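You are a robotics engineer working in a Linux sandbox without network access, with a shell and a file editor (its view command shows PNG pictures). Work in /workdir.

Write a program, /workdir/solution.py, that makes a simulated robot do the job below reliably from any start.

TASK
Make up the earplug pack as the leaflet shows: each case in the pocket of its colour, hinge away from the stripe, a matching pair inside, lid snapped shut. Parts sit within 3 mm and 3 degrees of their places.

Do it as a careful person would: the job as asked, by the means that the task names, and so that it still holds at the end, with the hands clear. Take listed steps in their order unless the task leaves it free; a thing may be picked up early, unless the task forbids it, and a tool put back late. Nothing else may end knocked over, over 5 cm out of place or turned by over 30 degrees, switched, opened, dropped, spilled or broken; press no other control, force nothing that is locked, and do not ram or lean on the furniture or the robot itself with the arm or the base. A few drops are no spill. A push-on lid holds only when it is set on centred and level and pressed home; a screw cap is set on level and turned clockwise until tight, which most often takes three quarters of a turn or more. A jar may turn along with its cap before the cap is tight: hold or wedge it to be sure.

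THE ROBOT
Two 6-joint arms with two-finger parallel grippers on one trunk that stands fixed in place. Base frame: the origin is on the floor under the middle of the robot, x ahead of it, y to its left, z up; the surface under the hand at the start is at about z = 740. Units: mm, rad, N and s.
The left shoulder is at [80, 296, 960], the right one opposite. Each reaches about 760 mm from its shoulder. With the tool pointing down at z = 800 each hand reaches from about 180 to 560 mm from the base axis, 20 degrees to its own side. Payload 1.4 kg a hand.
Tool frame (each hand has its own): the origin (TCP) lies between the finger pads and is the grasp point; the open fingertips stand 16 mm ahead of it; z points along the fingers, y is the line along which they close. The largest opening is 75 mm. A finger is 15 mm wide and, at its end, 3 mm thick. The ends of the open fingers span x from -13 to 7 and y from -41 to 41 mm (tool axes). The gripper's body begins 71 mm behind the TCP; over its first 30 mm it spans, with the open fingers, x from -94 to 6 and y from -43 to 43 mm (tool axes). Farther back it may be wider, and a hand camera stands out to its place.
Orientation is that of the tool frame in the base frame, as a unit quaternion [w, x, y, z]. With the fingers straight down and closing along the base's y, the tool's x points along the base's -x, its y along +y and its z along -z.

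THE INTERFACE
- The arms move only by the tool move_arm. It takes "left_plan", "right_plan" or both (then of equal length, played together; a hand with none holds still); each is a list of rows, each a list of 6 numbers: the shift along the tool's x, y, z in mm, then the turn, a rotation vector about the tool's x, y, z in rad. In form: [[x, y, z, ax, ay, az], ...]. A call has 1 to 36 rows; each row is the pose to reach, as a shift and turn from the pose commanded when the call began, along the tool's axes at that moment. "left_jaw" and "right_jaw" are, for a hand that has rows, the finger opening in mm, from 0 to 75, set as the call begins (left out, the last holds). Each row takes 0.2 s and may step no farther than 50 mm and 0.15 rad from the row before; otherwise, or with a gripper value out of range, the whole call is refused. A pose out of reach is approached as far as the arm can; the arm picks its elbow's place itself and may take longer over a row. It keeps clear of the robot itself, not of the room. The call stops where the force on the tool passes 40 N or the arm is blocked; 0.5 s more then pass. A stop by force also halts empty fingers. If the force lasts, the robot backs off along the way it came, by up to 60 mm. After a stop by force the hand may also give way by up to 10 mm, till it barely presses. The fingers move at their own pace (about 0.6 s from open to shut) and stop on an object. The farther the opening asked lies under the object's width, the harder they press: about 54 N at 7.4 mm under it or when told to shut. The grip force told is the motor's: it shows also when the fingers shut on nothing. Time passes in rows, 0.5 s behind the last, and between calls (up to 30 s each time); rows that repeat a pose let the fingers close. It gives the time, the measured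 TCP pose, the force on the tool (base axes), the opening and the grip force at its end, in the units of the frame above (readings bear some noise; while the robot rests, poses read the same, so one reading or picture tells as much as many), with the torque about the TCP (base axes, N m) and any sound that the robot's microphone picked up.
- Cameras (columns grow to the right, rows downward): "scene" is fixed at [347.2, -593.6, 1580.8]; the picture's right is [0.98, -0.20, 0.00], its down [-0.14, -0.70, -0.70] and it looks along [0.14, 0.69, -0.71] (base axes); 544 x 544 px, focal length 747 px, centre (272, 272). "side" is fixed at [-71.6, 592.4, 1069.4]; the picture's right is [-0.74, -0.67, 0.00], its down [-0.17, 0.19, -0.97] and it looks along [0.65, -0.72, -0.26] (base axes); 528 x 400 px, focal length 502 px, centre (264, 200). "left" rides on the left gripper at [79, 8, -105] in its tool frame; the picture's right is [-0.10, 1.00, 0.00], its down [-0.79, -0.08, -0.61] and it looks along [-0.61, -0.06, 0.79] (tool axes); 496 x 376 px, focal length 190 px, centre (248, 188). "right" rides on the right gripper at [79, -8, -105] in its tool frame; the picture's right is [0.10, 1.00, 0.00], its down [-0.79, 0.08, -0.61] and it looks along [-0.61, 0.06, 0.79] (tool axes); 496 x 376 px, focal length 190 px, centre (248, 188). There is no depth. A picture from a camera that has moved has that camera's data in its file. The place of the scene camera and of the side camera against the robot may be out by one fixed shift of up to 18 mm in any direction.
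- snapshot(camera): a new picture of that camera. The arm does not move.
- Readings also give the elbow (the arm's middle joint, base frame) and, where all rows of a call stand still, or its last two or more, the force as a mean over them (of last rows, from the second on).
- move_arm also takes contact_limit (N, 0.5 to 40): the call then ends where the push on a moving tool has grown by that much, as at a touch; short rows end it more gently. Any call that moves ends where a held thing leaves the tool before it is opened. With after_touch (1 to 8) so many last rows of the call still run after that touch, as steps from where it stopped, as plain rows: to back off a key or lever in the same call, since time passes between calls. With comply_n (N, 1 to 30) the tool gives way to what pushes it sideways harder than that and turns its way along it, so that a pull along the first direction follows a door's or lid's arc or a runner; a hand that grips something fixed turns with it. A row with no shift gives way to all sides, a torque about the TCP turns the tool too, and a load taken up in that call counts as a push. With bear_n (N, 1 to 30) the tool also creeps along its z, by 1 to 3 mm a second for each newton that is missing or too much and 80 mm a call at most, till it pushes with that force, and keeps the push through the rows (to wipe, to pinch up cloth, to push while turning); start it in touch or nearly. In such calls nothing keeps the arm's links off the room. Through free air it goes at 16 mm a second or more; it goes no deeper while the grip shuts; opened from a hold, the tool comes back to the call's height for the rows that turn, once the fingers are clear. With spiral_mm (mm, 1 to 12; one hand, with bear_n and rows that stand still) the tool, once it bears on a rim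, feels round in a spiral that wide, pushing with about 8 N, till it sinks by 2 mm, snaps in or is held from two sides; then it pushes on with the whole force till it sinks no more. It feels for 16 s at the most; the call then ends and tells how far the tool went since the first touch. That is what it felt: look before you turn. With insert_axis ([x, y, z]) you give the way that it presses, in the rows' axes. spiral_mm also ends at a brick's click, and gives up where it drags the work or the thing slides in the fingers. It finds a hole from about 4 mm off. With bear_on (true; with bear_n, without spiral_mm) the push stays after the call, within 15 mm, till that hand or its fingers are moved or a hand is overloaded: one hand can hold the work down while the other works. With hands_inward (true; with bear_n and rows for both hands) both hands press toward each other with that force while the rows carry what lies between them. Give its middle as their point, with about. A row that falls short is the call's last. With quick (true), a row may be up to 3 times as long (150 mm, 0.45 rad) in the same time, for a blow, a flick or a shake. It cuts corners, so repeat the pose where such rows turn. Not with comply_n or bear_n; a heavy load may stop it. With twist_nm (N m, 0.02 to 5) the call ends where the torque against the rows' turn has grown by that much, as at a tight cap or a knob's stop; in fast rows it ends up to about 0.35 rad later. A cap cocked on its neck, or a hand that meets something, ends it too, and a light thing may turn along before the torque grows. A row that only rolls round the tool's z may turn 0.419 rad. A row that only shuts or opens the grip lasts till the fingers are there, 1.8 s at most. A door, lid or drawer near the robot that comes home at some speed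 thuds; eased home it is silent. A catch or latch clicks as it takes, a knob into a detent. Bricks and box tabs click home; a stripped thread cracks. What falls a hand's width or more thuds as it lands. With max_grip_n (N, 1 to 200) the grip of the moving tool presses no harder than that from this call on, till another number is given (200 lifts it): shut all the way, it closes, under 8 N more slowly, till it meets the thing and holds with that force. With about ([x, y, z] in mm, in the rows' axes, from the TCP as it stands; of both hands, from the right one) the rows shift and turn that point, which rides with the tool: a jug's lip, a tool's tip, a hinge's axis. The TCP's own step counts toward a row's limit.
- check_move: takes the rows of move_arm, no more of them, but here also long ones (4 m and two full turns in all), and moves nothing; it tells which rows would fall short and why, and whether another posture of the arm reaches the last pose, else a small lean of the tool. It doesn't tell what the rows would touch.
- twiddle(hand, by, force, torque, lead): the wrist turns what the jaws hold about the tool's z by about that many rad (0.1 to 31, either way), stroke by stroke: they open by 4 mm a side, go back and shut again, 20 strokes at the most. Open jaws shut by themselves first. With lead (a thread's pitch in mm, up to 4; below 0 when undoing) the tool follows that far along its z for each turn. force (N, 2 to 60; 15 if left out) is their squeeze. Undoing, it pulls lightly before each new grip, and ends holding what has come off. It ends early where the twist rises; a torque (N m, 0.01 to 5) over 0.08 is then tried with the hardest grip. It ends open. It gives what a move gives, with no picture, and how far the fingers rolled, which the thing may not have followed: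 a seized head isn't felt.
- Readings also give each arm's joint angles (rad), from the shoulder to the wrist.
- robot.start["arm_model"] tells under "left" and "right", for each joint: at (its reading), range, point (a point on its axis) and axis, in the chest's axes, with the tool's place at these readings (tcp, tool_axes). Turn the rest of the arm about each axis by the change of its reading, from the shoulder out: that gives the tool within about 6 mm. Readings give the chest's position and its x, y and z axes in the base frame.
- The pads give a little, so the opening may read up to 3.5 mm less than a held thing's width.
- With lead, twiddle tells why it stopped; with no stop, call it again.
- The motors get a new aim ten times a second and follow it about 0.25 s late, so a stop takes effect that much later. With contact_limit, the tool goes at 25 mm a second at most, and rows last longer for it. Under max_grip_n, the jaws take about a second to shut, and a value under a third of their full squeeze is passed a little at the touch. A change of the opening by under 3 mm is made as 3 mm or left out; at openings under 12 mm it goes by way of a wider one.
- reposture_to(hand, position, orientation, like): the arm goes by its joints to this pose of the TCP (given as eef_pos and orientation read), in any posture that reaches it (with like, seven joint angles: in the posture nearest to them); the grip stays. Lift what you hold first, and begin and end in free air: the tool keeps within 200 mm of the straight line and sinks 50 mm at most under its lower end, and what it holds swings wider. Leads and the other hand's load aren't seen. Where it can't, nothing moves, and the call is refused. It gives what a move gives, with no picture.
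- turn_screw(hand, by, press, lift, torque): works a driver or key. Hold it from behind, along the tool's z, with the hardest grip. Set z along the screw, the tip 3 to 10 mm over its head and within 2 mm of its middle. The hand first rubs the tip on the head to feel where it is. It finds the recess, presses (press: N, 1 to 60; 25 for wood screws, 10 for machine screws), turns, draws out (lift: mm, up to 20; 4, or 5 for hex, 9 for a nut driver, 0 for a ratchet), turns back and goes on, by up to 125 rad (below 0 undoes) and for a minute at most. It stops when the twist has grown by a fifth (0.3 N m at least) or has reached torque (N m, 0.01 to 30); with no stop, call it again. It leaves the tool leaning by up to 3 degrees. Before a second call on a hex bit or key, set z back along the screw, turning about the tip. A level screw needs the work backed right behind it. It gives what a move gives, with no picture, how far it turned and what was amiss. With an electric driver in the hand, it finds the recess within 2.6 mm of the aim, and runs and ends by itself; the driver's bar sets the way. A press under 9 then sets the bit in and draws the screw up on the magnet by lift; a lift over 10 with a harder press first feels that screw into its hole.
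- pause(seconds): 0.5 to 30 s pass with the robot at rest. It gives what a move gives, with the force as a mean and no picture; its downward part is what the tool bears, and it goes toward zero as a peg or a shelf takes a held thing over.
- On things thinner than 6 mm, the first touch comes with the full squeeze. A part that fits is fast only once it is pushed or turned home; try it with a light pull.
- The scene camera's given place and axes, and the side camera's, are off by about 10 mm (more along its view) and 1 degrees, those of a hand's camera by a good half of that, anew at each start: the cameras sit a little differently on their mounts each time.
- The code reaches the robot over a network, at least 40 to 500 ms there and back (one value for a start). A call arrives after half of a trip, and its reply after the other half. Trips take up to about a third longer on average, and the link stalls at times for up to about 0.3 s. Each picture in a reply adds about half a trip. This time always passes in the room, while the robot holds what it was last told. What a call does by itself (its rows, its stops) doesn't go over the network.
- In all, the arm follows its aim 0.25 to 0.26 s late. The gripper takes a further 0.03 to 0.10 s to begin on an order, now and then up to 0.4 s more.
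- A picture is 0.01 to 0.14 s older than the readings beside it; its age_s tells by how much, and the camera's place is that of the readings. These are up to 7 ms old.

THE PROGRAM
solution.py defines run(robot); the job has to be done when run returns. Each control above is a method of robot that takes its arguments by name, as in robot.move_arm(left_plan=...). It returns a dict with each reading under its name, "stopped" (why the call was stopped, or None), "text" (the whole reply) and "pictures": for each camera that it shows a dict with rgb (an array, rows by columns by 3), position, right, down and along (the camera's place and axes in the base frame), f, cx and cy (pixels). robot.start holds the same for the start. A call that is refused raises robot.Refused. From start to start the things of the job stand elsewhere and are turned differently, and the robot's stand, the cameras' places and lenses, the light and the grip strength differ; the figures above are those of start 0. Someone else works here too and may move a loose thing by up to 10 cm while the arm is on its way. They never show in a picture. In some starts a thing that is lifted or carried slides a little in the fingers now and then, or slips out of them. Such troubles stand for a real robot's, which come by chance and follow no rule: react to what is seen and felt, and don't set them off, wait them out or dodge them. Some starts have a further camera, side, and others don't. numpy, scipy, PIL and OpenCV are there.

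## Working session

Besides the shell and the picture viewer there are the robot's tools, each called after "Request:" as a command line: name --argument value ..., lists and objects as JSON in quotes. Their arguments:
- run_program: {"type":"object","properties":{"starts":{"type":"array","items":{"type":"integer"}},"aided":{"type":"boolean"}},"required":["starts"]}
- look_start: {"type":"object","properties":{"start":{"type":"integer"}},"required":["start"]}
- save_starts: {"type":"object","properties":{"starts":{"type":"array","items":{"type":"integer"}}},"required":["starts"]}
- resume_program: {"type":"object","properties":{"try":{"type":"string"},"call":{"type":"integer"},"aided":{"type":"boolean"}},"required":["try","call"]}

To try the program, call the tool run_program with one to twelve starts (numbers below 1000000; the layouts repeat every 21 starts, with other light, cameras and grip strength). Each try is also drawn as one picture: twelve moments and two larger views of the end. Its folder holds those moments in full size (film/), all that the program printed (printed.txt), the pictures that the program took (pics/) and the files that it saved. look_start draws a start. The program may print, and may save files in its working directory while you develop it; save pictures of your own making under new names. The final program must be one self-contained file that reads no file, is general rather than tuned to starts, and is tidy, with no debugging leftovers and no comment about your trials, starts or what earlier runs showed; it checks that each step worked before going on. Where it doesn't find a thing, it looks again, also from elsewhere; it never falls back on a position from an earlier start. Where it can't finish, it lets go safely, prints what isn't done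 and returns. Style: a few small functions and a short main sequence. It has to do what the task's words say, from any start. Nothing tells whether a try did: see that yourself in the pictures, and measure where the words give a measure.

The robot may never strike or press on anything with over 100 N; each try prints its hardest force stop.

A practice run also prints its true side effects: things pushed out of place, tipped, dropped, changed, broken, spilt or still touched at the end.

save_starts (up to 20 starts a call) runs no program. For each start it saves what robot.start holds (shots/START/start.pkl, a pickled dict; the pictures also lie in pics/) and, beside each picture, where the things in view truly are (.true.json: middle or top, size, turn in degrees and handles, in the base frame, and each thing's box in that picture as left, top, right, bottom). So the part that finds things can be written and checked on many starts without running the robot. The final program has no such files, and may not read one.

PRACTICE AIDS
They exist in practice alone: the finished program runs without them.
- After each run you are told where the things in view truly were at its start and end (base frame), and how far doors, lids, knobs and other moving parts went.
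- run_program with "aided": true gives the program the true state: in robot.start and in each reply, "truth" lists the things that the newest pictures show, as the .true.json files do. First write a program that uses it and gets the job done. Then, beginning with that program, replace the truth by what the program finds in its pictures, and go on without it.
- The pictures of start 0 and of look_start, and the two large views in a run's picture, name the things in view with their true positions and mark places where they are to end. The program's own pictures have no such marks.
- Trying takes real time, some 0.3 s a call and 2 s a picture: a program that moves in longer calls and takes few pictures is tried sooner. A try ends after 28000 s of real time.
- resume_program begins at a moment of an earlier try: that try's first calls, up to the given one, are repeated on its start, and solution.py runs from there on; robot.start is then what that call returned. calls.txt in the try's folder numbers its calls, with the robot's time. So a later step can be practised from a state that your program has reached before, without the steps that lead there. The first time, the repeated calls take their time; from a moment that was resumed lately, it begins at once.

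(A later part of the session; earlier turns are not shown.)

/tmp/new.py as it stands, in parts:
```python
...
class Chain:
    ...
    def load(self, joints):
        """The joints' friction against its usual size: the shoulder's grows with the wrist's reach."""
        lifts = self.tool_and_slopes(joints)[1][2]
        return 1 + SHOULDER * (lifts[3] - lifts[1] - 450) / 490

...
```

View /workdir/v/a.png

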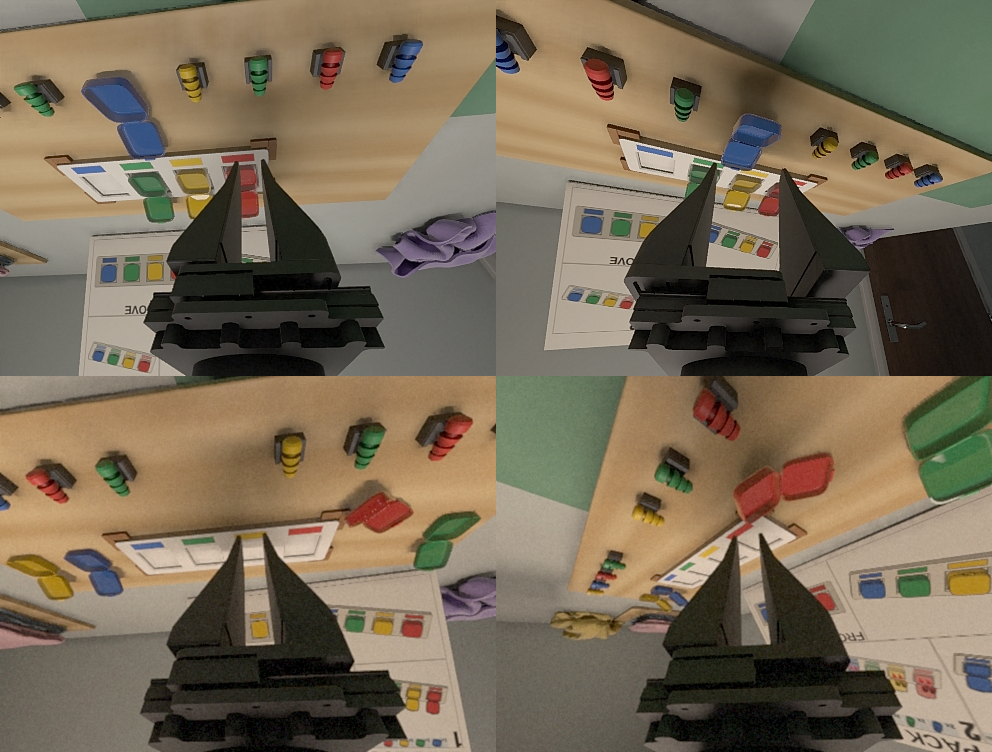

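```bash
cd /workdir && ls start0/pics shots/0 shots/0/pics 2>/dev/null | head -40; python - <<'E'
import json,glob
for f in sorted(glob.glob('shots/0/pics/*scene*.true.json')):
    d=json.load(open(f)); print(f); 
    for t in (d if isinstance(d,list) else d.get('things',d)): print(t)
E
```

```text
shots/0:
pics
start.pkl

shots/0/pics:
000_left.json
000_left.png
000_left.true.json
000_right.json
000_right.png
000_right.true.json
000_scene.json
000_scene.png
000_scene.true.json
000_side.json
000_side.png
000_side.true.json

start0/pics:
000_left.json
000_left.png
000_right.json
000_right.png
000_scene.json
000_scene.png
000_side.json
000_side.png
shots/0/pics/000_scene.true.json
{'name': 'tinted case', 'centre': [535.0, 245.0, 756.0], 'size': [35.0, 35.0, 10.0], 'yaw': -90.0, 'tilt': 0, 'foot_top_z': [751.0, 762.0], 'box': [280, 251, 304, 270]}
{'name': 'silicone plug', 'centre': [438.0, -28.0, 766.0], 'size': [11.0, 24.0, 11.0], 'yaw': -90.0, 'tilt': 0, 'foot_top_z': [760.0, 771.0], 'box': [254, 403, 273, 413]}
{'name': 'silicone plug', 'centre': [438.0, 236.0, 766.0], 'size': [11.0, 24.0, 11.0], 'yaw': -90.0, 'tilt': 0, 'foot_top_z': [760.0, 771.0], 'box': [225, 266, 240, 274]}
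{'name': 'tinted case', 'centre': [535.0, -155.0, 756.0], 'size': [35.0, 35.0, 10.0], 'yaw': -90.0, 'tilt': 0, 'foot_top_z': [751.0, 762.0], 'box': [343, 467, 376, 498]}
{'name': 'silicone plug', 'centre': [438.0, 140.0, 766.0], 'size': [11.0, 24.0, 11.0], 'yaw': -90.0, 'tilt': 0, 'foot_top_z': [760.0, 771.0], 'box': [234, 310, 251, 319]}
{'name': 'silicone plug', 'centre': [438.0, -124.0, 766.0], 'size': [11.0, 24.0, 11.0], 'yaw': -90.0, 'tilt': 0, 'foot_top_z': [760.0, 771.0], 'box': [268, 466, 287, 477]}
{'name': 'tinted case', 'centre': [535.0, 315.0, 756.0], 'size': [35.0, 35.0, 10.0], 'yaw': -90.0, 'tilt': 0, 'foot_top_z': [751.0, 762.0], 'box': [271, 223, 295, 242]}
{'name': 'silicone plug', 'centre': [438.0, 188.0, 766.0], 'size': [11.0, 24.0, 11.0], 'yaw': -90.0, 'tilt': 0, 'foot_top_z': [760.0, 771.0], 'box': [229, 287, 245, 296]}
{'name': 'silicone plug', 'centre': [438.0, 20.0, 766.0], 'size': [11.0, 24.0, 11.0], 'yaw': -90.0, 'tilt': 0, 'foot_top_z': [760.0, 771.0], 'box': [248, 374, 266, 384]}
{'name': 'tinted case', 'centre': [535.0, -85.0, 756.0], 'size': [35.0, 35.0, 10.0], 'yaw': -90.0, 'tilt': 0, 'foot_top_z': [751.0, 762.0], 'box': [330, 420, 360, 449]}
{'name': 'silicone plug', 'centre': [438.0, -76.0, 766.0], 'size': [11.0, 24.0, 11.0], 'yaw': -90.0, 'tilt': 0, 'foot_top_z': [760.0, 771.0], 'box': [261, 433, 280, 444]}
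{'name': 'silicone plug', 'centre': [438.0, 284.0, 766.0], 'size': [11.0, 24.0, 11.0], 'yaw': -90.0, 'tilt': 0, 'foot_top_z': [760.0, 771.0], 'box': [220, 245, 236, 253]}
{'name': 'red case lid', 'centre': [571.0, 245.0, 767.0], 'handles': [[584.0, 245.0, 780.0]], 'moves': 'turns', 'axis': [0.0, 1.0, 0.0], 'pivot': [553.0, 245.0, 761.0], 'now': 146.3, 'shut_open': [0.0, 170.0], 'box': [303, 241, 324, 265]}
{'name': 'green case lid', 'centre': [571.0, 315.0, 767.0], 'handles': [[584.0, 315.0, 780.0]], 'moves': 'turns', 'axis': [0.0, 1.0, 0.0], 'pivot': [553.0, 315.0, 761.0], 'now': 146.3, 'shut_open': [0.0, 170.0], 'box': [294, 213, 314, 235]}
{'name': 'earplug board', 'centre': [510.0, 80.0, 751.0], 'size': [560.0, 220.0, 22.0], 'yaw': -90.0, 'tilt': 0, 'foot_top_z': [740.0, 762.0], 'box': [200, 212, 436, 542]}
{'name': 'yellow pyjama top', 'centre': [480.0, -566.0, 768.0], 'corners': [[389.0, -488.0, 753.0], [465.0, -677.0, 751.0], [597.0, -614.0, 748.0], [485.0, -466.0, 778.0]], 'top_z': 813.0, 'own_corners': [[417.0, -548.0, 742.0], [446.0, -635.0, 742.0], [476.0, -662.0, 741.0], [436.0, -483.0, 741.0]], 'lies_open': 0.2, 'neck': [580.0, -586.0, 742.0]}
```

View /workdir/start0/pics/000_scene.png

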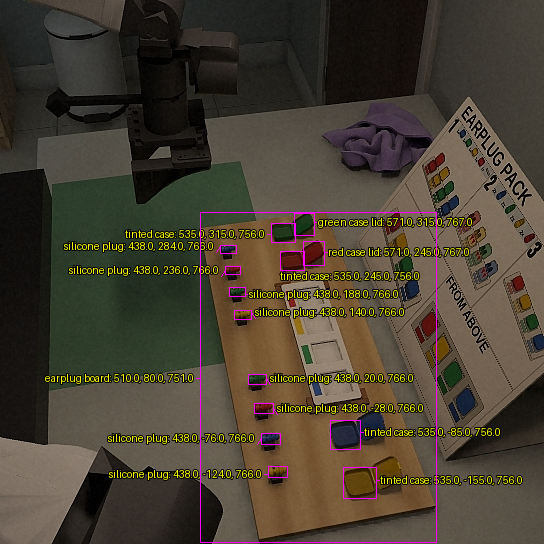

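```bash
cd /workdir && cat t67.py | head -60; python t67.py 048 2>&1 | tail -70
```

```text
"""state of every case at: release (fill), and the end; and the lid's pieces"""
from show import *
import re
def snap(T,B):
    out={}
    for u in T or []:
        if u['name']=='pack tray': out['tray']=np.r_[np.subtract(u['centre'],B)[:2]-[30,0],u['yaw']+90]
    for c in [u for u in T or [] if u['name']=='tinted case']:
        cb=np.array(c['centre'])-B
        if abs(cb[0]-35)>4 or abs(cb[1])>90: continue
        k=3-int(round((cb[1]+82.5)/55));o=np.array([35,POCKET_YS[k]])
        ps=sorted(([*(np.subtract(u['centre'],B)[:2]-o),(u['yaw']+180)%180-90,u['tilt']] for u in T if u['name']=='silicone plug' and np.abs(np.subtract(u['centre'],c['centre'])[:2]).max()<15 and u['centre'][2]-c['centre'][2]<4.5),key=lambda p:-p[1])
        out['c',k]=np.r_[cb[:2]-o,c['yaw']+90]
        if len(ps)==2: out[k]=np.array(ps,float)
    return out
def course(run):
    L=load(run);B=[np.array(u['centre']) for d in L for u in d.get('truth') or [] if u['name']=='earplug board'][0]
    return [(d.get('look') or d['n'],d.get('peek'),snap(d['truth'],B),d['tips']) for d in L if 'look' in d or 'peek' in d]
def marks(run):
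    n=0;o=[]
    for l in open(f'runs/{run}/log.txt'):
        m=re.match(r' *(\d+) ',l)
        if m: n=int(m.group(1))
        if l[0].isupper(): o.append((n,l.split()))
    return o
def runs(pres): return [f.split('/')[-2] for p in pres for f in sorted(glob.glob(f'runs/{p}*/log.pkl'))]
fmt=lambda P:' '.join('(%2d %4.1f %2d%s)'%(p[0],p[1],p[2],' r%d'%p[3] if p[3]>5 else '') for p in P)
if __name__=='__main__':
  A=[];Z=[]
  for run in runs(sys.argv[1:]):
    C=course(run);M=marks(run);first=[n for n,w in M if w[0]=='PLAN_LID'][0];ok=True
    for k in range(4):
        n0=[n for n,w in M if w[0]=='LET_GO' and w[2:4]==[COLOURS[k],'pair']][-1]
        tp=[t for n,_,s,t in C if n<=n0][-1];h=[s for n,_,s,t in C if n<=n0][-1]
        a=[s for n,_,s,t in C if n>n0 and k in s][0];b=[s for n,_,s,t in C if n<=first and k in s][-1];e=[s for n,_,s,t in C if k in s][-1]
        err=np.hypot(e[k][:,0]-e['c',k][0],e[k][:,1]-e['c',k][1]-[6.75,-6.75]);bad=(err>3)|(np.abs(e[k][:,2])>3.4);ok&=not bad.any()
        A.append([a[k],b[k],e[k]]);Z.append([a['c',k],b['c',k],e['c',k]])
        print(run[-4:],k,'z%.1f r%4.1f'%(tp[2,3],np.degrees(tp[2,1])),fmt(a[k]),'|',fmt(b[k]) if (a[k]!=b[k]).any() else '=','|',fmt(e[k]),'c',a['c',k][:2],e['c',k][:2],'BAD' if bad.any() else '')
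  A=np.array(A);Z=np.array(Z)
  for i,t in enumerate(('release','before lids','end')): print(t,'x %.1f±%.1f'%(A[:,i,:,0].mean(),A[:,i,:,0].std()),'y',A[:,i,:,1].mean(0),A[:,i,:,1].std(0),'yaw %.1f±%.1f'%(A[:,i,:,2].mean(),A[:,i,:,2].std()),'rolled',(A[:,i,:,3]>20).sum(),'case',Z[:,i].mean(0),Z[:,i].std(0))
Traceback (most recent call last):
  File "/workdir/t67.py", line 40, in <module>
    for i,t in enumerate(('release','before lids','end')): print(t,'x %.1f±%.1f'%(A[:,i,:,0].mean(),A[:,i,:,0].std()),'y',A[:,i,:,1].mean(0),A[:,i,:,1].std(0),'yaw %.1f±%.1f'%(A[:,i,:,2].mean(),A[:,i,:,2].std()),'rolled',(A[:,i,:,3]>20).sum(),'case',Z[:,i].mean(0),Z[:,i].std(0))
                                                                                  ~^^^^^^^^^
IndexError: too many indices for array: array is 1-dimensional, but 4 were indexed
```

```bash
cd /workdir && cat p5_arm.py
```

```text
# ---------------------------------------------------------------- the arms

JOINTS = [0, 1, 3, 4, 5, 6]
# How far each joint trails its command, when turning backward and forward.
FRICTION = np.array([(6.8, 32.5, 16, 15.5, 12, 11.5), (7.4, 25, 13, 13.5, 14, 12)]) * 1e-3
SCATTER = np.array([2, 4.5, 9, 5.5, 2, 2]) * 1e-3  # how far from its goal a joint that has moved comes to rest
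STIFFNESS = np.array([80, 80, 80, 20, 20, 10]) * 1e3  # N mm per rad
SHOULDER = np.eye(6)[1]
JOINT_DOUBT, BOARD_DOUBT = [0.015, 0.02, 0.02, 0.05, 0.05, 0.05], [30, 30, 8, 0.015, 0.015, 0.06]


class Trouble(Exception):
    """A step did not work out."""


def difference(target, frame):
    """The shift and the rotation vector that lead from a frame to a target."""
    return np.append(target[:3, 3] - frame[:3, 3], turn_vector(target[:3, :3] @ frame[:3, :3].T))


def moved_by(frame, change):
    return pose(frame[:3, 3] + change[:3], turn(change[3:]) @ frame[:3, :3])


class Chain:
    """An arm's kinematics in the base frame."""

    def __init__(self, model, chest):
        self.home, self.limits = np.array(model["at"])[JOINTS], np.array(model["range"])[JOINTS]
        self.limits[2, 0] = 0.3
        self.points = np.array(model["point"])[JOINTS] + chest
        self.axes = np.array(model["axis"])[JOINTS]
        self.axes /= np.linalg.norm(self.axes, axis=1, keepdims=True)
        self.end = pose(np.add(model["tcp"], chest), Rotation.from_matrix(np.transpose(model["tool_axes"])).as_matrix())

    def tool(self, joints):
        return self.tool_and_slopes(joints)[0]

    def tool_and_slopes(self, joints):
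        frame, axes, points = np.eye(4), [], []
        for axis, point, rotation in zip(self.axes, self.points, turn(self.axes * (joints - self.home)[:, None])):
            axes.append(frame[:3, :3] @ axis), points.append(apply(frame, point))
            frame = frame @ pose(point - rotation @ point, rotation)
        tool = frame @ self.end
        return tool, np.hstack([np.cross(axes, tool[:3, 3] - points), axes]).T

    def load(self, joints):
        """The joints' friction against its usual size: the shoulder's grows with the wrist's reach."""
        lifts = self.tool_and_slopes(joints)[1][2]
        return 1 + SHOULDER * (lifts[3] - lifts[1] - 450) / 490

    def solve(self, target, joints):
        """The joint angles for a pose, sought from the given ones, and how far they miss it."""
        weights = np.array([1, 1, 1, 200, 200, 200.0])
        for _ in range(30):
            tool, slopes = self.tool_and_slopes(joints)
            miss, slopes = difference(target, tool) * weights, slopes * weights[:, None]
            if np.linalg.norm(miss) < 0.02:
                break
            step = np.linalg.solve(slopes.T @ slopes + 4 * np.eye(6), slopes.T @ miss)
            joints = np.clip(joints + step * min(1, 0.4 / np.abs(step).max()), *self.limits.T)
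        return joints, np.linalg.norm(miss)


class Arm:
    """One arm, steered by where its fingertips truly are on the board.

    A Kalman filter learns the errors of the joint readings and of the board's pose from each
    picture of the hand's camera."""

    def __init__(self, robot, side, scene):
        self.robot, self.side, self.scene, self.reading = robot, side, scene, robot.start
        self.friction, self.gains = FRICTION.copy(), np.ones(3)
        self.parked, self.sees_board, self.clicks = False, False, 0
        self.sign = 1 if side == "left" else -1
        self.chain = Chain(robot.start["arm_model"][side], robot.start["chest position"])
        self.aim = self.chain.tool(self.joints)
        camera = View(robot.start["pictures"][side]).camera
        self.mount, self.tool_from_camera = inverse(self.aim) @ camera, apply(inverse(camera), robot.start[side + "_eef_pos"])
        self.board, self.errors, self.residue = np.eye(4), np.zeros(12), np.zeros(6)
        self.doubt = np.diag(JOINT_DOUBT + BOARD_DOUBT) ** 2

    @property
    def joints(self):
        return np.array(self.reading[self.side + "_joint angles"])[JOINTS]

    @property
    def opening(self):
        return self.reading[self.side + "_gripper_width"]

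    @property
    def tips(self):
        """The frame between the fingertips' lowest corners, on the board."""
        return moved_by(self.tips_for(self.joints, self.errors), self.residue)

    def tips_for(self, joints, errors):
        return inverse(self.board @ step_pose(errors[6:])) @ self.chain.tool(joints + errors[:6]) @ pose(FINGERTIP)

    def joints_for(self, tips, near):
        tool = self.board @ step_pose(self.errors[6:]) @ moved_by(tips, -self.residue) @ pose(-FINGERTIP)
        joints, miss = self.chain.solve(tool, near + self.errors[:6])
        return joints - self.errors[:6], miss

    def slopes(self, joints):
        """How the fingertips' frame shifts and turns with each joint."""
        here = self.tips_for(joints, self.errors)
        return np.column_stack([difference(self.tips_for(joints + nudge, self.errors), here) for nudge in np.eye(6) * 1e-4]) * 1e4

    def reaches(self, tips, straightest_elbow):
        if abs(yaw_of(tips)) > 2.3:
            return False
        joints, miss = self.joints_for(tips, np.array([0, 0.6, 1.5, 0.7, 1.57, 0]))
        room = np.minimum(joints - self.chain.limits[:, 0], self.chain.limits[:, 1] - joints)
        return miss < 0.5 and room.min() > 0.05 and joints[2] > straightest_elbow

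    def note(self, reading):
        self.reading = reading
        self.clicks += "click" in str(reading.get("heard"))

    def play(self, commands, opening=None, **options):
        """Sends rows of joint commands, as the poses that they stand for."""
        poses = [self.aim]
        for command in commands:
            last, target = poses[-1], self.chain.tool(np.clip(command, *self.chain.limits.T))
            change = difference(target, last)
            count = int(max(np.linalg.norm(change[:3]) / 48, np.linalg.norm(change[3:]) / 0.145)) + 1
            poses += [moved_by(last, change * (k + 1) / count) for k in range(count)]
        if opening is not None:
            options[self.side + "_jaw"] = float(np.clip(opening, 0, 75))
        for first in range(1, len(poses), 36):
            rows = poses[first:first + 36]
            steps = [inverse(self.aim) @ target for target in rows]
            options[self.side + "_plan"] = [[*step[:3, 3], *turn_vector(step)] for step in steps]
            self.parked = False
            self.note(self.robot.move_arm(**options))
            self.aim = self.chain.tool(self.joints) if self.reading["stopped"] else rows[-1]
            if self.reading["stopped"]:
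                raise Trouble(f"the {self.side} arm stopped: {self.reading['stopped']}")

    def follow(self, path, touching=False, **options):
        """Runs along joint angles, leading each moving joint by what friction holds it back."""
        path = np.vstack([self.joints, path])
        ways = np.clip(np.diff(path, axis=0) / 0.0003, -1, 1)
        lead = ways * np.where(ways > 0, self.friction[1], self.friction[0]) * [self.chain.load(joints) for joints in path[1:]]
        rows = path[1:] + lead
        self.play([path[0] + 0.8 * lead[0], *rows, rows[-1], rows[-1], path[-1]], **options)
        short = np.clip((path[-1] - self.joints) * ways[-1], -0.008, 0.008) * (np.abs(ways[-1]) == 1) * (not touching)
        self.friction[(ways[-1] > 0) * 1, np.arange(6)] += 0.35 * short
        self.friction = np.clip(self.friction, 0.6 * FRICTION, 1.5 * FRICTION)

    def trace(self, poses, **options):
        """Takes the fingertips through poses that lie close together."""
        joints, path = self.joints, []
        for target in poses:
            joints, miss = self.joints_for(target, joints)
            path.append(joints)
        if miss > 3:
            raise Trouble(f"the {self.side} arm can't reach there")
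        self.follow(path, **options)

    def go(self, target, pace=20.0, **options):
        """Takes the fingertips to a pose along a straight line, at about pace mm a row."""
        change = difference(target, self.tips)
        count = int(np.clip(max(np.linalg.norm(change[:3]) / pace, np.linalg.norm(change[3:]) / 0.05) + 1, 2, 32))
        shares = (1 - np.cos(np.linspace(0, np.pi, count + 1)[1:])) / 2
        self.trace([moved_by(self.tips, change * share) for share in shares], **options)

    def nudge(self, change, weights):
        """Makes a small change of pose with just those joints whose scatter is worth it."""
        slopes, wanted = weights @ self.slopes(self.joints), weights @ change
        choices = []
        for used in list(product((0, 1), repeat=6))[1:]:
            part = slopes * used
            step = np.linalg.solve(part.T @ part + 400 * np.eye(6), part.T @ wanted)
            choices.append((np.sum((wanted - part @ step) ** 2) + 0.4 * np.sum((SCATTER * part) ** 2), step))
        step = min(choices, key=lambda choice: choice[0])[1]
        self.follow(self.joints + np.outer([0.5, 1], step))

    def swing(self, joints):
        """How the fingertips' frame changes with each millimetre that the shoulder alone raises it."""
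        change = self.slopes(joints) @ SHOULDER
        return change / change[2]

    def lower(self, depth):
        """Lowers the fingertips by the shoulder alone, so that the other joints add no scatter."""
        step = -depth * SHOULDER / (self.slopes(self.joints)[2] @ SHOULDER)
        count = int(abs(depth) / 3) + 1
        self.follow(self.joints + np.outer(np.arange(1, count + 1) / count, step), touching=True)

    def press(self, force):
        """Pushes with a force (along the board's axes) on what the fingertips touch, then eases off."""
        strain = np.array(force) @ self.slopes(self.joints)[:3] / STIFFNESS
        self.play(self.joints + np.outer([0.25, 0.5, 0.7, 0.85, 1, 1, 1, 0.7, 0.35, 0], strain))

    def set_fingers(self, opening, rows=3, **options):
        self.play([self.joints] * rows, opening, **options)

    def snapshot(self):
        """Takes a picture that goes with the readings: where the arm has crept on, both are taken anew."""
        for _ in range(3):
            view = View(self.robot.snapshot(camera=self.side)["pictures"][self.side], self.gains)
            read = np.array(self.reading[self.side + "_eef_pos"])
            if np.linalg.norm(apply(view.camera, self.tool_from_camera) - read) < 1.8:
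                break
            self.note(self.robot.pause(seconds=0.5))
            if np.linalg.norm(self.reading[self.side + "_eef_pos"] - read) < 0.6:
                break
        return view

    def camera_for(self, errors):
        return self.tips_for(self.joints, errors) @ pose(-FINGERTIP) @ self.mount

    def find_mount(self):
        """Finds the camera's place on the hand from the fingers, seen at two openings."""
        shots = [(self.snapshot(), self.opening)]
        self.set_fingers(75)
        mount, share = fit_mount(self.mount, shots + [(self.snapshot(), self.opening)])
        if share < 0.4:
            raise Trouble(f"the {self.side} camera doesn't find the fingers")
        self.mount = mount

    def find_board(self):
        """Finds the board afresh, wherever it lies in the camera's view."""
        self.board, self.errors[6:], self.residue = np.eye(4), 0, np.zeros(6)
        self.doubt = np.diag(JOINT_DOUBT + BOARD_DOUBT) ** 2
        view = self.snapshot()
        hide_hand(view, self.mount, self.opening)
        view.camera = self.camera_for(self.errors)
        self.board = rough_board_pose(view)
        self.gains = self.gains * white_balance(self.look(view))

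    def look(self, view=None):
        """Takes a picture and finds the hand's place from it. Gives it, placed on the board."""
        view = view or self.snapshot()
        hide_hand(view, self.mount, self.opening)
        view.camera = self.camera_for(self.errors)
        steps = [inverse(view.camera) @ self.camera_for(self.errors + nudge) for nudge in np.eye(12) * 1e-4]
        slopes = np.array([[*step[:3, 3], *turn_vector(step)] for step in steps]).T * 1e4
        passing = slopes[:, :6] @ slopes[:, :6].T * 1.2e-3 ** 2 + np.diag([0.4, 0.4, 0.4, 0.002, 0.002, 0.002]) ** 2
        root = np.linalg.cholesky(slopes @ self.doubt @ slopes.T + passing)
        doubt = 3 * np.linalg.norm(root * np.array([1.5, 1.5, 0.5, 190, 190, 100])[:, None]) / np.sqrt(2)
        numbers, share, remaining = fit_camera(with_things_hidden(view, self.scene.known()), self.scene.tray, root, doubt)
        self.sees_board = share > 0.3
        if not self.sees_board:
            raise Trouble(f"the {self.side} camera doesn't find the board")
        self.scene.tray = self.scene.tray @ tray_step(numbers[6:])
        numbers, remaining = numbers[:6], remaining[:6, :6]
        gain = self.doubt @ slopes.T @ np.linalg.inv(root).T
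        self.errors = self.errors + gain @ numbers
        self.doubt = self.doubt - gain @ (np.eye(6) - remaining) @ gain.T + np.diag([4e-4] * 6 + [0.1] * 3 + [0] * 3) ** 2
        view.camera = view.camera @ step_pose(root @ numbers)
        self.residue = difference(view.camera @ inverse(self.mount) @ pose(FINGERTIP), self.tips_for(self.joints, self.errors))
        return view
```

```bash
cd /workdir && python t67.py 046 2>&1 | tail -46; ls runs/048_start2001
```

```text
1061 0 z16.9 r 0.2 (-1  7.5  0) (-3 -3.5  0) | = | ( 0  6.5  0) (-1 -4.5  1) c [-1.   1.5] [0.  0.5] 
1061 1 z17.3 r-0.0 (-3 10.5  0) (-1 -8.5  1 r45) | = | (-2  9.5  0) ( 0 -3.5  0) c [-1.   0.5] [ 0.  -0.5] BAD
1061 2 z16.5 r 0.2 (-2  7.5  0) (-3 -3.5  0) | = | (-2  7.5  1) (-3 -4.5  1) c [-2.   1.5] [-2.   1.5] 
1061 3 z16.8 r 0.1 (-2  6.5  0) (-1 -4.5  0) | = | ( 0  7.5  2) ( 1 -8.5  0 r45) c [-1.   0.5] [0.  1.5] BAD
1062 0 z16.9 r-0.1 (-2  8.5 -1 r45) ( 0 -5.5 -1) | = | ( 0  2.5  0) ( 0 -9.5  0 r33) c [-1.  -0.5] [-1.  -0.5] BAD
1062 1 z15.9 r 0.3 (-2  6.5  0) (-2 -5.5 -1) | = | (-1  4.5  3) (-1 -10.5  0 r45) c [-1.   0.5] [ 0.  -0.5] BAD
1062 2 z16.5 r 0.1 (-1  6.5  0) (-1 -4.5  0) | = | (-1  6.5  0) (-2 -5.5  0) c [-1.   0.5] [-2.   0.5] 
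1062 3 z15.3 r-0.2 (-3  5.5  1) (-1 -5.5  0) | = | (-3  5.5  2) (-2 -6.5  2) c [-1.   0.5] [-1.  -0.5] 
1063 0 z17.3 r 0.0 (-3  5.5 -1) (-3 -6.5  0) | = | (-1  9.5  0 r45) (-2 -7.5  1) c [-2.   0.5] [ 0.  -0.5] BAD
1063 1 z17.1 r 0.2 (-3  6.5  0) (-2 -5.5 -1) | = | (-1  5.5  2) (-1 -10.5  0 r45) c [-2.   0.5] [ 0.  -0.5] BAD
1063 2 z15.8 r-0.4 (-2  5.5  0) (-2 -6.5  1) | = | (-3  5.5 -1) (-3 -7.5  2) c [0.  0.5] [-2.   0.5] 
1063 3 z17.0 r-0.0 ( 0  5.5  0) (-2 -5.5 -1) | = | ( 1 10.5  0 r45) (-1 -6.5  2) c [-1.   0.5] [0.  0.5] BAD
1064 0 z15.9 r 0.3 (-1  5.5  0) (-2 -5.5  0) | (-1  5.5  0) (-2 -6.5  2) | (-1  5.5 -2) (-2 -6.5  5) c [-1.  -0.5] [-1.  -0.5] BAD
1064 1 z16.4 r 0.1 (-1  5.5  0) (-2 -6.5  0) | (-1  5.5  1) (-2 -6.5  2) | (-1  5.5  4) (-3 -6.5  4) c [-1.  -0.5] [-1.  -0.5] BAD
1064 2 z16.5 r-0.4 ( 0  6.5  0) (-1 -5.5  0) | = | ( 0  6.5  1) (-1 -5.5  3) c [-1.   0.5] [-1.   0.5] 
1064 3 z16.5 r-0.3 (-2  5.5  0) (-1 -6.5 -1) | = | (-1  6.5  2) ( 0 -5.5  3) c [-1.  -0.5] [-1.   0.5] 
1065 0 z16.4 r 0.0 (-1  5.5  1) (-1 -5.5 -1) | = | (-1  4.5  2) ( 0 -7.5  1) c [0.  0.5] [ 0.  -1.5] 
1065 1 z16.6 r 0.2 (-3  5.5  0) (-2 -5.5  0) | (-2  5.5  0) (-2 -5.5  0) | (-1  5.5  3) (-1 -6.5  4) c [-1.   0.5] [ 0.  -0.5] BAD
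1065 2 z17.0 r 0.0 (-2  5.5  0 r45) (-1 -6.5  0 r45) | = | (-2  4.5 -1 r45) ( 0 -7.5 -1 r45) c [ 0.  -0.5] [ 0.  -1.5] 
1065 3 z16.1 r 0.1 (-2  6.5  0) (-2 -5.5  0) | = | (-2  5.5  4) (-2 -9.5  1 r45) c [-2.  -0.5] [-2.  -0.5] BAD
1066 0 z15.7 r 0.5 (-1  5.5  0) (-2 -5.5  0) | = | (-1  5.5  0) (-2 -6.5  0) c [-1.  -0.5] [-1.  -0.5] 
1066 1 z16.7 r 0.0 (-1  5.5  0) (-2 -5.5  0) | = | (-1  9.5  0 r45) (-2 -6.5  1) c [0.  0.5] [0.  0.5] 
1066 2 z15.4 r 0.4 (-2  6.5 -1) (-2 -4.5 -1) | = | (-4  6.5  0) (-5 -5.5  0) c [ 1.  -0.5] [-2.  -0.5] BAD
1066 3 z16.0 r-0.2 (-2  5.5  1) (-1 -5.5  1) | = | (-4  6.5  1) (-4 -9.5  0 r45) c [ 1.  -0.5] [-1.   0.5] BAD
1067 0 z16.8 r 0.1 (-1  5.5  0) (-2 -6.5  1) | = | (-1  4.5  1) (-3 -7.5  2) c [0.  0.5] [-1.  -0.5] 
1067 1 z16.9 r 0.4 (-2  6.5  0) (-2 -5.5  0) | = | (-1  5.5  0) (-1 -6.5  2) c [-2.   0.5] [ 0.  -0.5] 
1067 2 z16.2 r-0.0 (-4  6.5  0) (-3 -5.5  0) | = | (-4  6.5  2) (-3 -9.5  1 r45) c [-2.  -0.5] [-2.  -0.5] 
1067 3 z15.9 r-0.1 (-1  6.5  0) (-3 -4.5  0) | = | (-1  6.5  0) (-2 -4.5  0) c [-1.   0.5] [0.  1.5] 
1068 0 z17.0 r-0.1 (-1  5.5  0) (-3 -5.5  0) | = | (-1  4.5  0) (-2 -6.5  1) c [-1.   0.5] [ 0.  -0.5] 
1068 1 z17.0 r-0.1 (-3  6.5  2) (-3 -5.5  1) | = | (-1  5.5  2) (-1 -6.5  0) c [-2.  -0.5] [ 0.  -1.5] 
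1068 2 z16.4 r 0.0 (-1  5.5  0) (-3 -5.5  0) | = | ( 0  4.5  1) (-2 -7.5  2) c [-2.   0.5] [ 0.  -0.5] 
1068 3 z16.8 r-0.2 (-1  4.5  0) (-2 -6.5  0) | = | (-1  4.5  1) (-3 -7.5  1) c [-2.  -1.5] [-2.  -1.5] 
1069 0 z16.5 r 0.2 (-3  6.5  1) (-1 -4.5  0) | = | (-1  5.5  1) ( 0 -5.5  0) c [-1.   0.5] [ 0.  -0.5] 
1069 1 z17.1 r 0.1 (-3  5.5 -1) (-4 -7.5 -2) | = | (-1  5.5 -1) (-2 -7.5 -2) c [-1.  -0.5] [ 0.  -0.5] 
1069 2 z15.7 r 0.1 (-3  6.5  0) (-3 -5.5  0) | = | (-2  5.5  1) (-2 -6.5  4) c [-1.   0.5] [-1.  -0.5] BAD
1069 3 z16.8 r-0.3 (-3  5.5  0) (-2 -7.5  0) | = | (-3  6.5  1) (-2 -5.5  4) c [ 0.  -0.5] [0.  1.5] BAD
1070 0 z17.1 r 0.1 (-1  6.5 -2) (-3 -5.5  0) | = | ( 0  5.5  0) (-2 -6.5  1) c [-1.   0.5] [-1.  -0.5] 
1070 1 z16.4 r 0.3 (-3  6.5  0) (-2 -5.5  0) | = | (-1  4.5 -1) (-1 -6.5 -1) c [-2.   0.5] [ 0.  -0.5] 
1070 2 z16.3 r-0.2 (-2  6.5  0) (-3 -4.5 -1) | = | (-2  5.5  4) (-4 -9.5  0 r45) c [-1.   0.5] [-2.   0.5] BAD
1070 3 z17.0 r 0.3 (-2  5.5  0) (-2 -6.5  0) | = | ( 0  6.5  0) (-1 -5.5 -1) c [-2.   0.5] [0.  0.5] 
release x -2.0±0.9 y [ 6.17 -5.62] [1.01 0.98] yaw -0.1±0.6 rolled 4 case [-1.02  0.17 -0.03] [0.79 0.61 0.42]
before lids x -1.9±0.9 y [ 6.17 -5.65] [1.01 0.99] yaw 0.0±0.7 rolled 4 case [-1.02  0.17 -0.03] [0.79 0.61 0.42]
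end x -1.5±1.2 y [ 6.   -6.92] [1.57 1.66] yaw 1.0±1.5 rolled 13 case [-0.68 -0.15  0.  ] [0.79 0.79 0.  ]
calls.txt
film
film.png
pics
printed.txt
solution.py
```

```bash
cd /workdir && cat p2_shapes.py && cat hooks.py && cat e21.py build.sh
```

```text
# ---------------------------------------------------------------- shapes
# The board's frame has its origin in the middle of the board's top, with x towards the leaflet.
# A case has its origin under its middle and its hinge at +x; a plug has its tip at +x.

COLOURS = ("red", "yellow", "green", "blue")
BOARD_HEIGHT, TABLE = 751.0, -11.0
BOARD_HALF = np.array([109.3, 278.9])
TRAY_X, TRAY_HALF, TRAY_TOP = 30.0, np.array([33.25, 114.2]), 7.8
POCKET_X, POCKET_YS, POCKET_FLOOR = 35.0, (82.5, 27.5, -27.5, -82.5), 3.5
STRIPE_X = 5.9
LEAFLET_FOOT, LEAFLET_SLOPE = 135.0, 0.65
STANDS = np.array([(-72.0, side * (60.0 + 48 * k)) for side in (1, -1) for k in range(4)])
STAND_TOP, PLUG_ON_STAND, PLUG_RADIUS = 10.9, 14.5, 5.55
CASE_HALF, CASE_HEIGHT, CASE_FLOOR = 17.5, 10.3, 2.4
HINGE = np.array([17.9, 0, CASE_HEIGHT])
LID_OPEN = np.radians(146.8)
ON_LID = pose((CASE_HALF, 0, 0), turn([0, np.radians(36), 0])) @ pose((-CASE_HALF, 0, 0))  # an open case can rock over


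def oblong(half_x, half_y, z, pieces=(1, 1)):
    """The corners of a level rectangle, clockwise from above, with its sides cut into pieces."""
    ends = np.array([(-half_x, -half_y, z), (-half_x, half_y, z), (half_x, half_y, z), (half_x, -half_y, z)])
    return np.vstack([np.linspace(ends[k - 1], ends[k], pieces[(k + 1) % 2], endpoint=False) for k in range(4)])


def rounded_square(half, radius, z):
    angles = np.radians([90 * quarter + 30 * k for quarter in range(4) for k in range(4)])
    centres = (half - radius) * np.repeat([(1, 1), (-1, 1), (-1, -1), (1, -1)], 4, axis=0)
    return np.column_stack([centres + radius * np.column_stack([np.cos(angles), np.sin(angles)]), np.full(16, z)])


def fixture_shape():
    """The board, tray, stripes and plug stands: corners, edges, what lies inside those, stands."""
    loops = [(oblong(*BOARD_HALF, 0, (14, 6)) - [0.4, 0, 0], "wood"),
             (oblong(*TRAY_HALF, TRAY_TOP, (6, 2)) + [TRAY_X, 0, 0], "white")]
    loops += [(oblong(4.97, 16.95, TRAY_TOP + 0.1) + [STRIPE_X, y, 0], "paint") for y in POCKET_YS]
    corners, edges, inside = [], [], []
    for loop, material in loops:
        numbers = len(corners) + np.arange(len(loop))
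        edges += zip(numbers, np.roll(numbers, -1))
        inside += [material] * len(loop)
        corners += list(loop)
    stands = len(corners) + np.arange(8 * len(STANDS)).reshape(-1, 8)
    for x, y in STANDS:
        corners += list(np.vstack([oblong(6.8, 9.3, z) for z in (0, STAND_TOP)]) + [x - 2.6, y, 0])
    return np.array(corners), np.array(edges), np.array(inside), stands


FIXTURE, FIXTURE_EDGES, FIXTURE_INSIDE, STAND_PARTS = fixture_shape()
TRAY_PART = np.unique(FIXTURE_EDGES[FIXTURE_INSIDE != "wood"])

# The coloured core of a case (its rims are nearly clear), then the lines where its light floors end.
CASE_BODY = np.vstack([rounded_square(16.9, 6.4, 1.5), rounded_square(15.6, 4.6, 11.3),
                       [(-17.5, -11, 10.25), (-17.5, 11, 10.25), (16.2, 9, 2), (16.2, -9, 2)]])
CASE_LID = np.vstack([rounded_square(17.1, 6.6, CASE_HEIGHT), rounded_square(17.1, 7.2, CASE_HEIGHT + 4.8),
                      [(-15.85, 9, CASE_HEIGHT + 5.5), (-15.85, -9, CASE_HEIGHT + 5.5)]])
CASE_LINES = np.array([(32, 33), (34, 35), (68, 69)])
PLUG = np.array([(x, radius * np.cos(angle), radius * np.sin(angle)) for angle in np.arange(16) * np.pi / 8
                 for x, radius in ((-12.1, 4.4), (-10.5, 5.9), (-3.5, 5.6), (2.1, 5.3), (9.2, 4.3), (10.9, 2.9))])

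# A finger's outline in the tool's frame: down its outer edge, over the tip and up its far edge.
FINGER = np.array([(6, 15.8, -32), (6, 11.6, -22), (6, 7.4, -12), (6, 5.3, -1), (6, 4.0, 6), (6, 2.8, 13), (6, 1.95, 16),
                   (6, 0, 16), (-5.2, 0, 16), (-10.8, 0, 10), (-17.1, 0, 3), (-22.5, 0, -5), (-37.5, 0, -28)]) + [0, 0.4, 0]
FINGER_ROOT = np.array([(6, 0, -12), (6, 7.8, -12), (-27, 0, -12), (6, 27, -55), (6, 0, -55), (-60, 0, -55)])
PALM = np.array([(x, y, z) for x in (-94, 6) for y in (-65, 65) for z in (-50, -75)])
HAND_CAMERA = np.array([(94, y, z) for y in (-20, 0, 20) for z in (-92, -118)])
FINGERTIP = np.array([6.0, 0, 16])


def both_fingers(corners, opening):
    finger = corners + [0, opening / 2, 0]
    return finger * [1, -1, 1], finger[::-1]


@dataclass(eq=False)
class Thing:
    """A case, a plug or a pair of plugs, and its pose on the board."""
    kind: str
    colour: str
    pose: np.ndarray
    lid: float = LID_OPEN
    on_lid: bool = False
    lost: bool = False
    placed: bool = False
    spots: tuple = ((0, 0, 0),)  # where its plugs lie
    misses: int = 0  # how often the fingers have failed to take it

    def __str__(self):
        return f"{self.colour} {self.kind}"

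    def parts(self):
        return [np.arange(32), np.arange(36, 68)] if self.kind == "case" else np.arange(96 * len(self.spots)).reshape(-1, 96)

    def corners(self, lid_change=0.0):
        if self.kind != "case":
            return np.vstack([PLUG + spot for spot in self.spots])
        corners = np.vstack([CASE_BODY, (CASE_LID - HINGE) @ turn([0, self.lid + lid_change, 0]).T + HINGE])
        return apply(ON_LID, corners) if self.on_lid else corners


class Scene:
    """What is known of the board: its things, its pockets' colours, and how its tray has shifted."""

    def __init__(self):
        self.cases = {colour: Thing("case", colour, pose(), lost=True) for colour in COLOURS}
        self.plugs = {colour: [Thing("plug", colour, pose(), lost=True) for _ in range(2)] for colour in COLOURS}
        self.pairs = {colour: Thing("pair", colour, pose(), lost=True) for colour in COLOURS}
        self.things = list(self.cases.values()) + sum(self.plugs.values(), [])
        self.pocket_ys, self.tray = {}, pose()

    def known(self, but=None):
        return [thing for thing in (*self.things, *self.pairs.values()) if not thing.lost and thing is not but]

    def pocket(self, colour):
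        return self.tray @ flat_pose(POCKET_X, self.pocket_ys[colour], POCKET_FLOOR)


# ---------------------------------------------------------------- development hooks
import pickle, time, traceback, os
np.set_printoptions(precision=1, suppress=True, linewidth=220)
_LOG, _F, _T = [], open("log.txt", "w"), {"n": 0, "truth": None, "calls": 0}
def note(*a): print(*a, file=_F, flush=True)
def _ps(T):
    return f"({T[0,3]:.1f},{T[1,3]:.1f},{T[2,3]:.1f}|r{np.degrees(np.arcsin(T[2,1])):.1f} p{np.degrees(np.arctan2(-T[2,0],abs(T[2,2]))):.1f} y{np.degrees(yaw_of(T)):.1f})"
def _d(e): return f"{e[:3]}{np.degrees(e[3:])}"
_play = Arm.play
def play(self, commands, opening=None, **o):
    q0, t0 = self.joints, self.tips
    try: _play(self, commands, opening, **o)
    finally:
        r = self.reading
        _LOG.append(dict(side=self.side, q0=q0, q=self.joints, cmd=np.array(commands), tips=self.tips, n=_T["calls"], f=r[self.side + "_force"], m=r[self.side + "_wrist_torque"], w=self.opening, text=r["text"][-300:]))
        extra = {k: v for k, v in r.items() if not k.startswith(("left", "right", "chest")) and k not in ("text", "pictures", "clock", "truth", "arm_model") and v}
        note(f" {_T['calls']:3d} {self.side[0]} {len(commands)}r {_ps(self.tips)} dq{((commands[-1]-q0)*1e3).round().astype(int)} miss{((commands[-1]-self.joints)*1e3).round().astype(int)} w{self.opening:.1f} F{np.array(r[self.side+'_force']).round().astype(int)}", extra or "")
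Arm.play = play
class _Robot:
    def __init__(s, r): s.r, s.start, s.Refused = r, r.start, r.Refused
    def __getattr__(s, name):
        def call(**k):
            out = getattr(s.r, name)(**k); _T["calls"] += 1
            if name == "snapshot": _T["truth"] = out.get("truth")
            if name == "pause": note(f" {_T['calls']:3d} pause", out.get("heard") or "")
            return out
        return call
_snap = Arm.snapshot
def snapshot(self):
    v = _snap(self); v.n = _T["calls"]; _T["creep"] = np.linalg.norm(apply(v.camera, self.tool_from_camera) - self.reading[self.side + "_eef_pos"]); return v
Arm.snapshot = snapshot
_fc = fit_camera
def fit_camera(view, tray, root, doubt):
    out = _fc(view, tray, root, doubt); _T["cam"] = f"sh {out[1]:.2f} chi {np.linalg.norm(out[0][:6]):.1f} tray{tray[:2,3]}"; return out
_look = Arm.look
def look(self, *a, **k):
    before = self.tips
    try: v = _look(self, *a, **k)
    except Trouble: note("     look failed", _T.get("cam")); raise
    note(f" {_T['calls']:3d} look {_ps(self.tips)} jump{(self.tips-before)[:3,3]} {_T['cam']} c{_T['creep']:.1f}")
    _LOG.append(dict(look=_T["calls"], side=self.side, camera=v.camera, mount=self.mount, w=self.opening, q=self.joints, tips=self.tips, truth=_T["truth"], clutter=[(t.kind, t.colour, t.pose, t.lid) for t in self.scene.known()], tray=self.scene.tray))
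    return v
Arm.look = look
_ft = fit_thing
def _true(t):
    T = [u for u in (_T["truth"] or {}) if isinstance(u, dict) and u["name"].endswith("plug" if t.kind == "pair" else t.kind)] if not isinstance(_T["truth"], dict) else []
    B = [u for u in (_T["truth"] or []) if u["name"] == "earplug board"]
    if B: _T["board"] = np.array(B[0]["centre"])
    if not T or "board" not in _T: return ""
    T = sorted(T, key=lambda u: np.linalg.norm(u["centre"] - _T["board"] - t.pose[:3, 3])); u = T[0]
    if t.kind == "pair": return "TRUE " + " ".join(f"{u['centre'] - _T['board']} t{u['tilt']} y{u['yaw'] + 90:.0f}" for u in T[:2])
    return f"TRUE {u['centre'] - _T['board'] - [0, 0, 5.2 * (t.kind == 'case')]} t{u['tilt']} y{u['yaw'] + 90:.0f}"
def fit_thing(views, thing, spread):
    t, share = _ft(views, thing, spread); view = views[-1]
    if not _T.get("quiet"):
        note(f"       {t} {_ps(t.pose)} d{(t.pose-thing.pose)[:3,3]} lid {np.degrees(t.lid):.0f} sh {share:.2f} ov {overlap(view, t):.2f}", _true(t))
        _LOG.append(dict(fit=getattr(view, "n", 0), camera=view.camera, thing=(t.kind, t.colour, t.pose, t.lid, False, False, False, t.spots), was=thing.pose))
    return t, share
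_st = candidates
def candidates(*a):
    _T["quiet"] = True; out = _st(*a); _T["quiet"] = False
    for t, m in sorted(out, key=lambda f: -f[1])[:1] + sorted((f for f in out if f[0].on_lid), key=lambda f: -f[1])[:1]: note(f"       spot {t} {_ps(t.pose)} {m:.2f}", "ON LID" if t.on_lid else "")
    return out
def _trace(name):
    f = globals().get(name)
    def g(*a, **k):
        note(name.upper(), *[getattr(x, "side", None) or (_ps(x) if isinstance(x, np.ndarray) and x.shape == (4, 4) else str(x)) for x in a if isinstance(x, (Arm, Thing, str, np.ndarray))])
        try: return f(*a, **k)
        except Trouble as e:
            if not hasattr(e, "told"): note("TROUBLE in", name, e); e.told = 1
            raise
    g.nm = name
    if f: globals()[name] = g
for _n in "pick put pair_up let_go rock_back set_down search plan_lid inspect survey seat_case fill_case shut_case confirm_case".split(): _trace(_n)
def tr(arm, case, tag):
    T = _T["truth"]
    if not T or "board" not in _T: return
    b = _T["board"]
    lid = [u for u in T if u["name"] == case.colour + " case lid"]
    cs = [u for u in T if u["name"] == "tinted case"]
    c = min(cs, key=lambda u: np.linalg.norm(u["centre"] - b - case.pose[:3, 3]))
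    t = ([u for u in T if u["name"] == "pack tray"] + [dict(centre=b, yaw=-90)])[0]
    ps = [u for u in T if u["name"] == "silicone plug" and np.abs(np.subtract(u["centre"], c["centre"])).max() < 25]
    f = (inverse(case.pose) @ arm.tips)[:3, 3]
    note("  TR", tag, case.colour, "f", f, "lid", lid[0]["now"] if lid else None, "case", c["centre"] - b, c["yaw"] + 90, c["tilt"], "tray", (t["centre"] - b)[:2], t["yaw"] + 90, *[f"P{np.subtract(u['centre'], c['centre'])}{u['yaw'] + 90:.0f},{u['tilt']}" for u in ps])
    return lid[0]["now"] if lid else None, c["tilt"], c["centre"][2] - b[2]
def checkpoint(arms):
    state = [{k: v for k, v in vars(a).items() if k not in ("robot", "scene", "chain")} for a in arms]
    sc = arms[0].scene
    pickle.dump((state, [vars(a.chain) for a in arms], [vars(t) for t in sc.things], sc.pocket_ys, sc.tray), open(f"state{_T['calls']}.pkl", "wb"))
    note("CHECKPOINT", _T["calls"])
def restore(robot, path):
    state, chains, things, ys, tray = pickle.load(open(path, "rb"))
    scene = Scene(); scene.pocket_ys, scene.tray = ys, tray; arms = []
    for t, v in zip(scene.things, things): vars(t).update(v)
    for s, c in zip(state, chains):
        a = Arm.__new__(Arm); vars(a).update(s); a.robot, a.scene, a.chain = robot, scene, Chain.__new__(Chain); vars(a.chain).update(c); arms.append(a)
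    return arms
_fm = fit_mount
def fit_mount(*a):
    out = _fm(*a); note("  mount share", round(out[1], 2), _d(difference(out[0], a[0]))); return out
_pi = plugs_in
def plugs_in(*a):
    out = _pi(*a); note("  PLUGS", np.array(out)); return out
_at = attempt
def attempt(step, arms, subject, *a):
    out = _at(step, arms, subject, *a)
    if isinstance(subject, str):
        tr(arms[0], arms[0].scene.cases[subject], getattr(step, "nm", "")); checkpoint(arms)
    return out
_run = run
def run(robot):
    try: _run(_Robot(robot))
    except Exception: note(traceback.format_exc()); print(traceback.format_exc()[-300:])
    finally: pickle.dump(_LOG, open("log.pkl", "wb"))
def run(robot):
    arms = restore(robot, "/workdir/runs/038_start1040/state19.pkl")
    arms[0].scene.cases["red"].lost = True
    print(attempt(seat_case, arms, "red"))
#!/bin/sh
# ./build.sh [final] : concatenates the parts into solution.py
cd /workdir
cat p1_geom.py p2_shapes.py p3_view.py p4_find.py p5_arm.py p6_hand.py p7_task.py > solution.py
[ "$1" = final ] || cat $1 hooks.py >> solution.py
python -m py_compile solution.py
```

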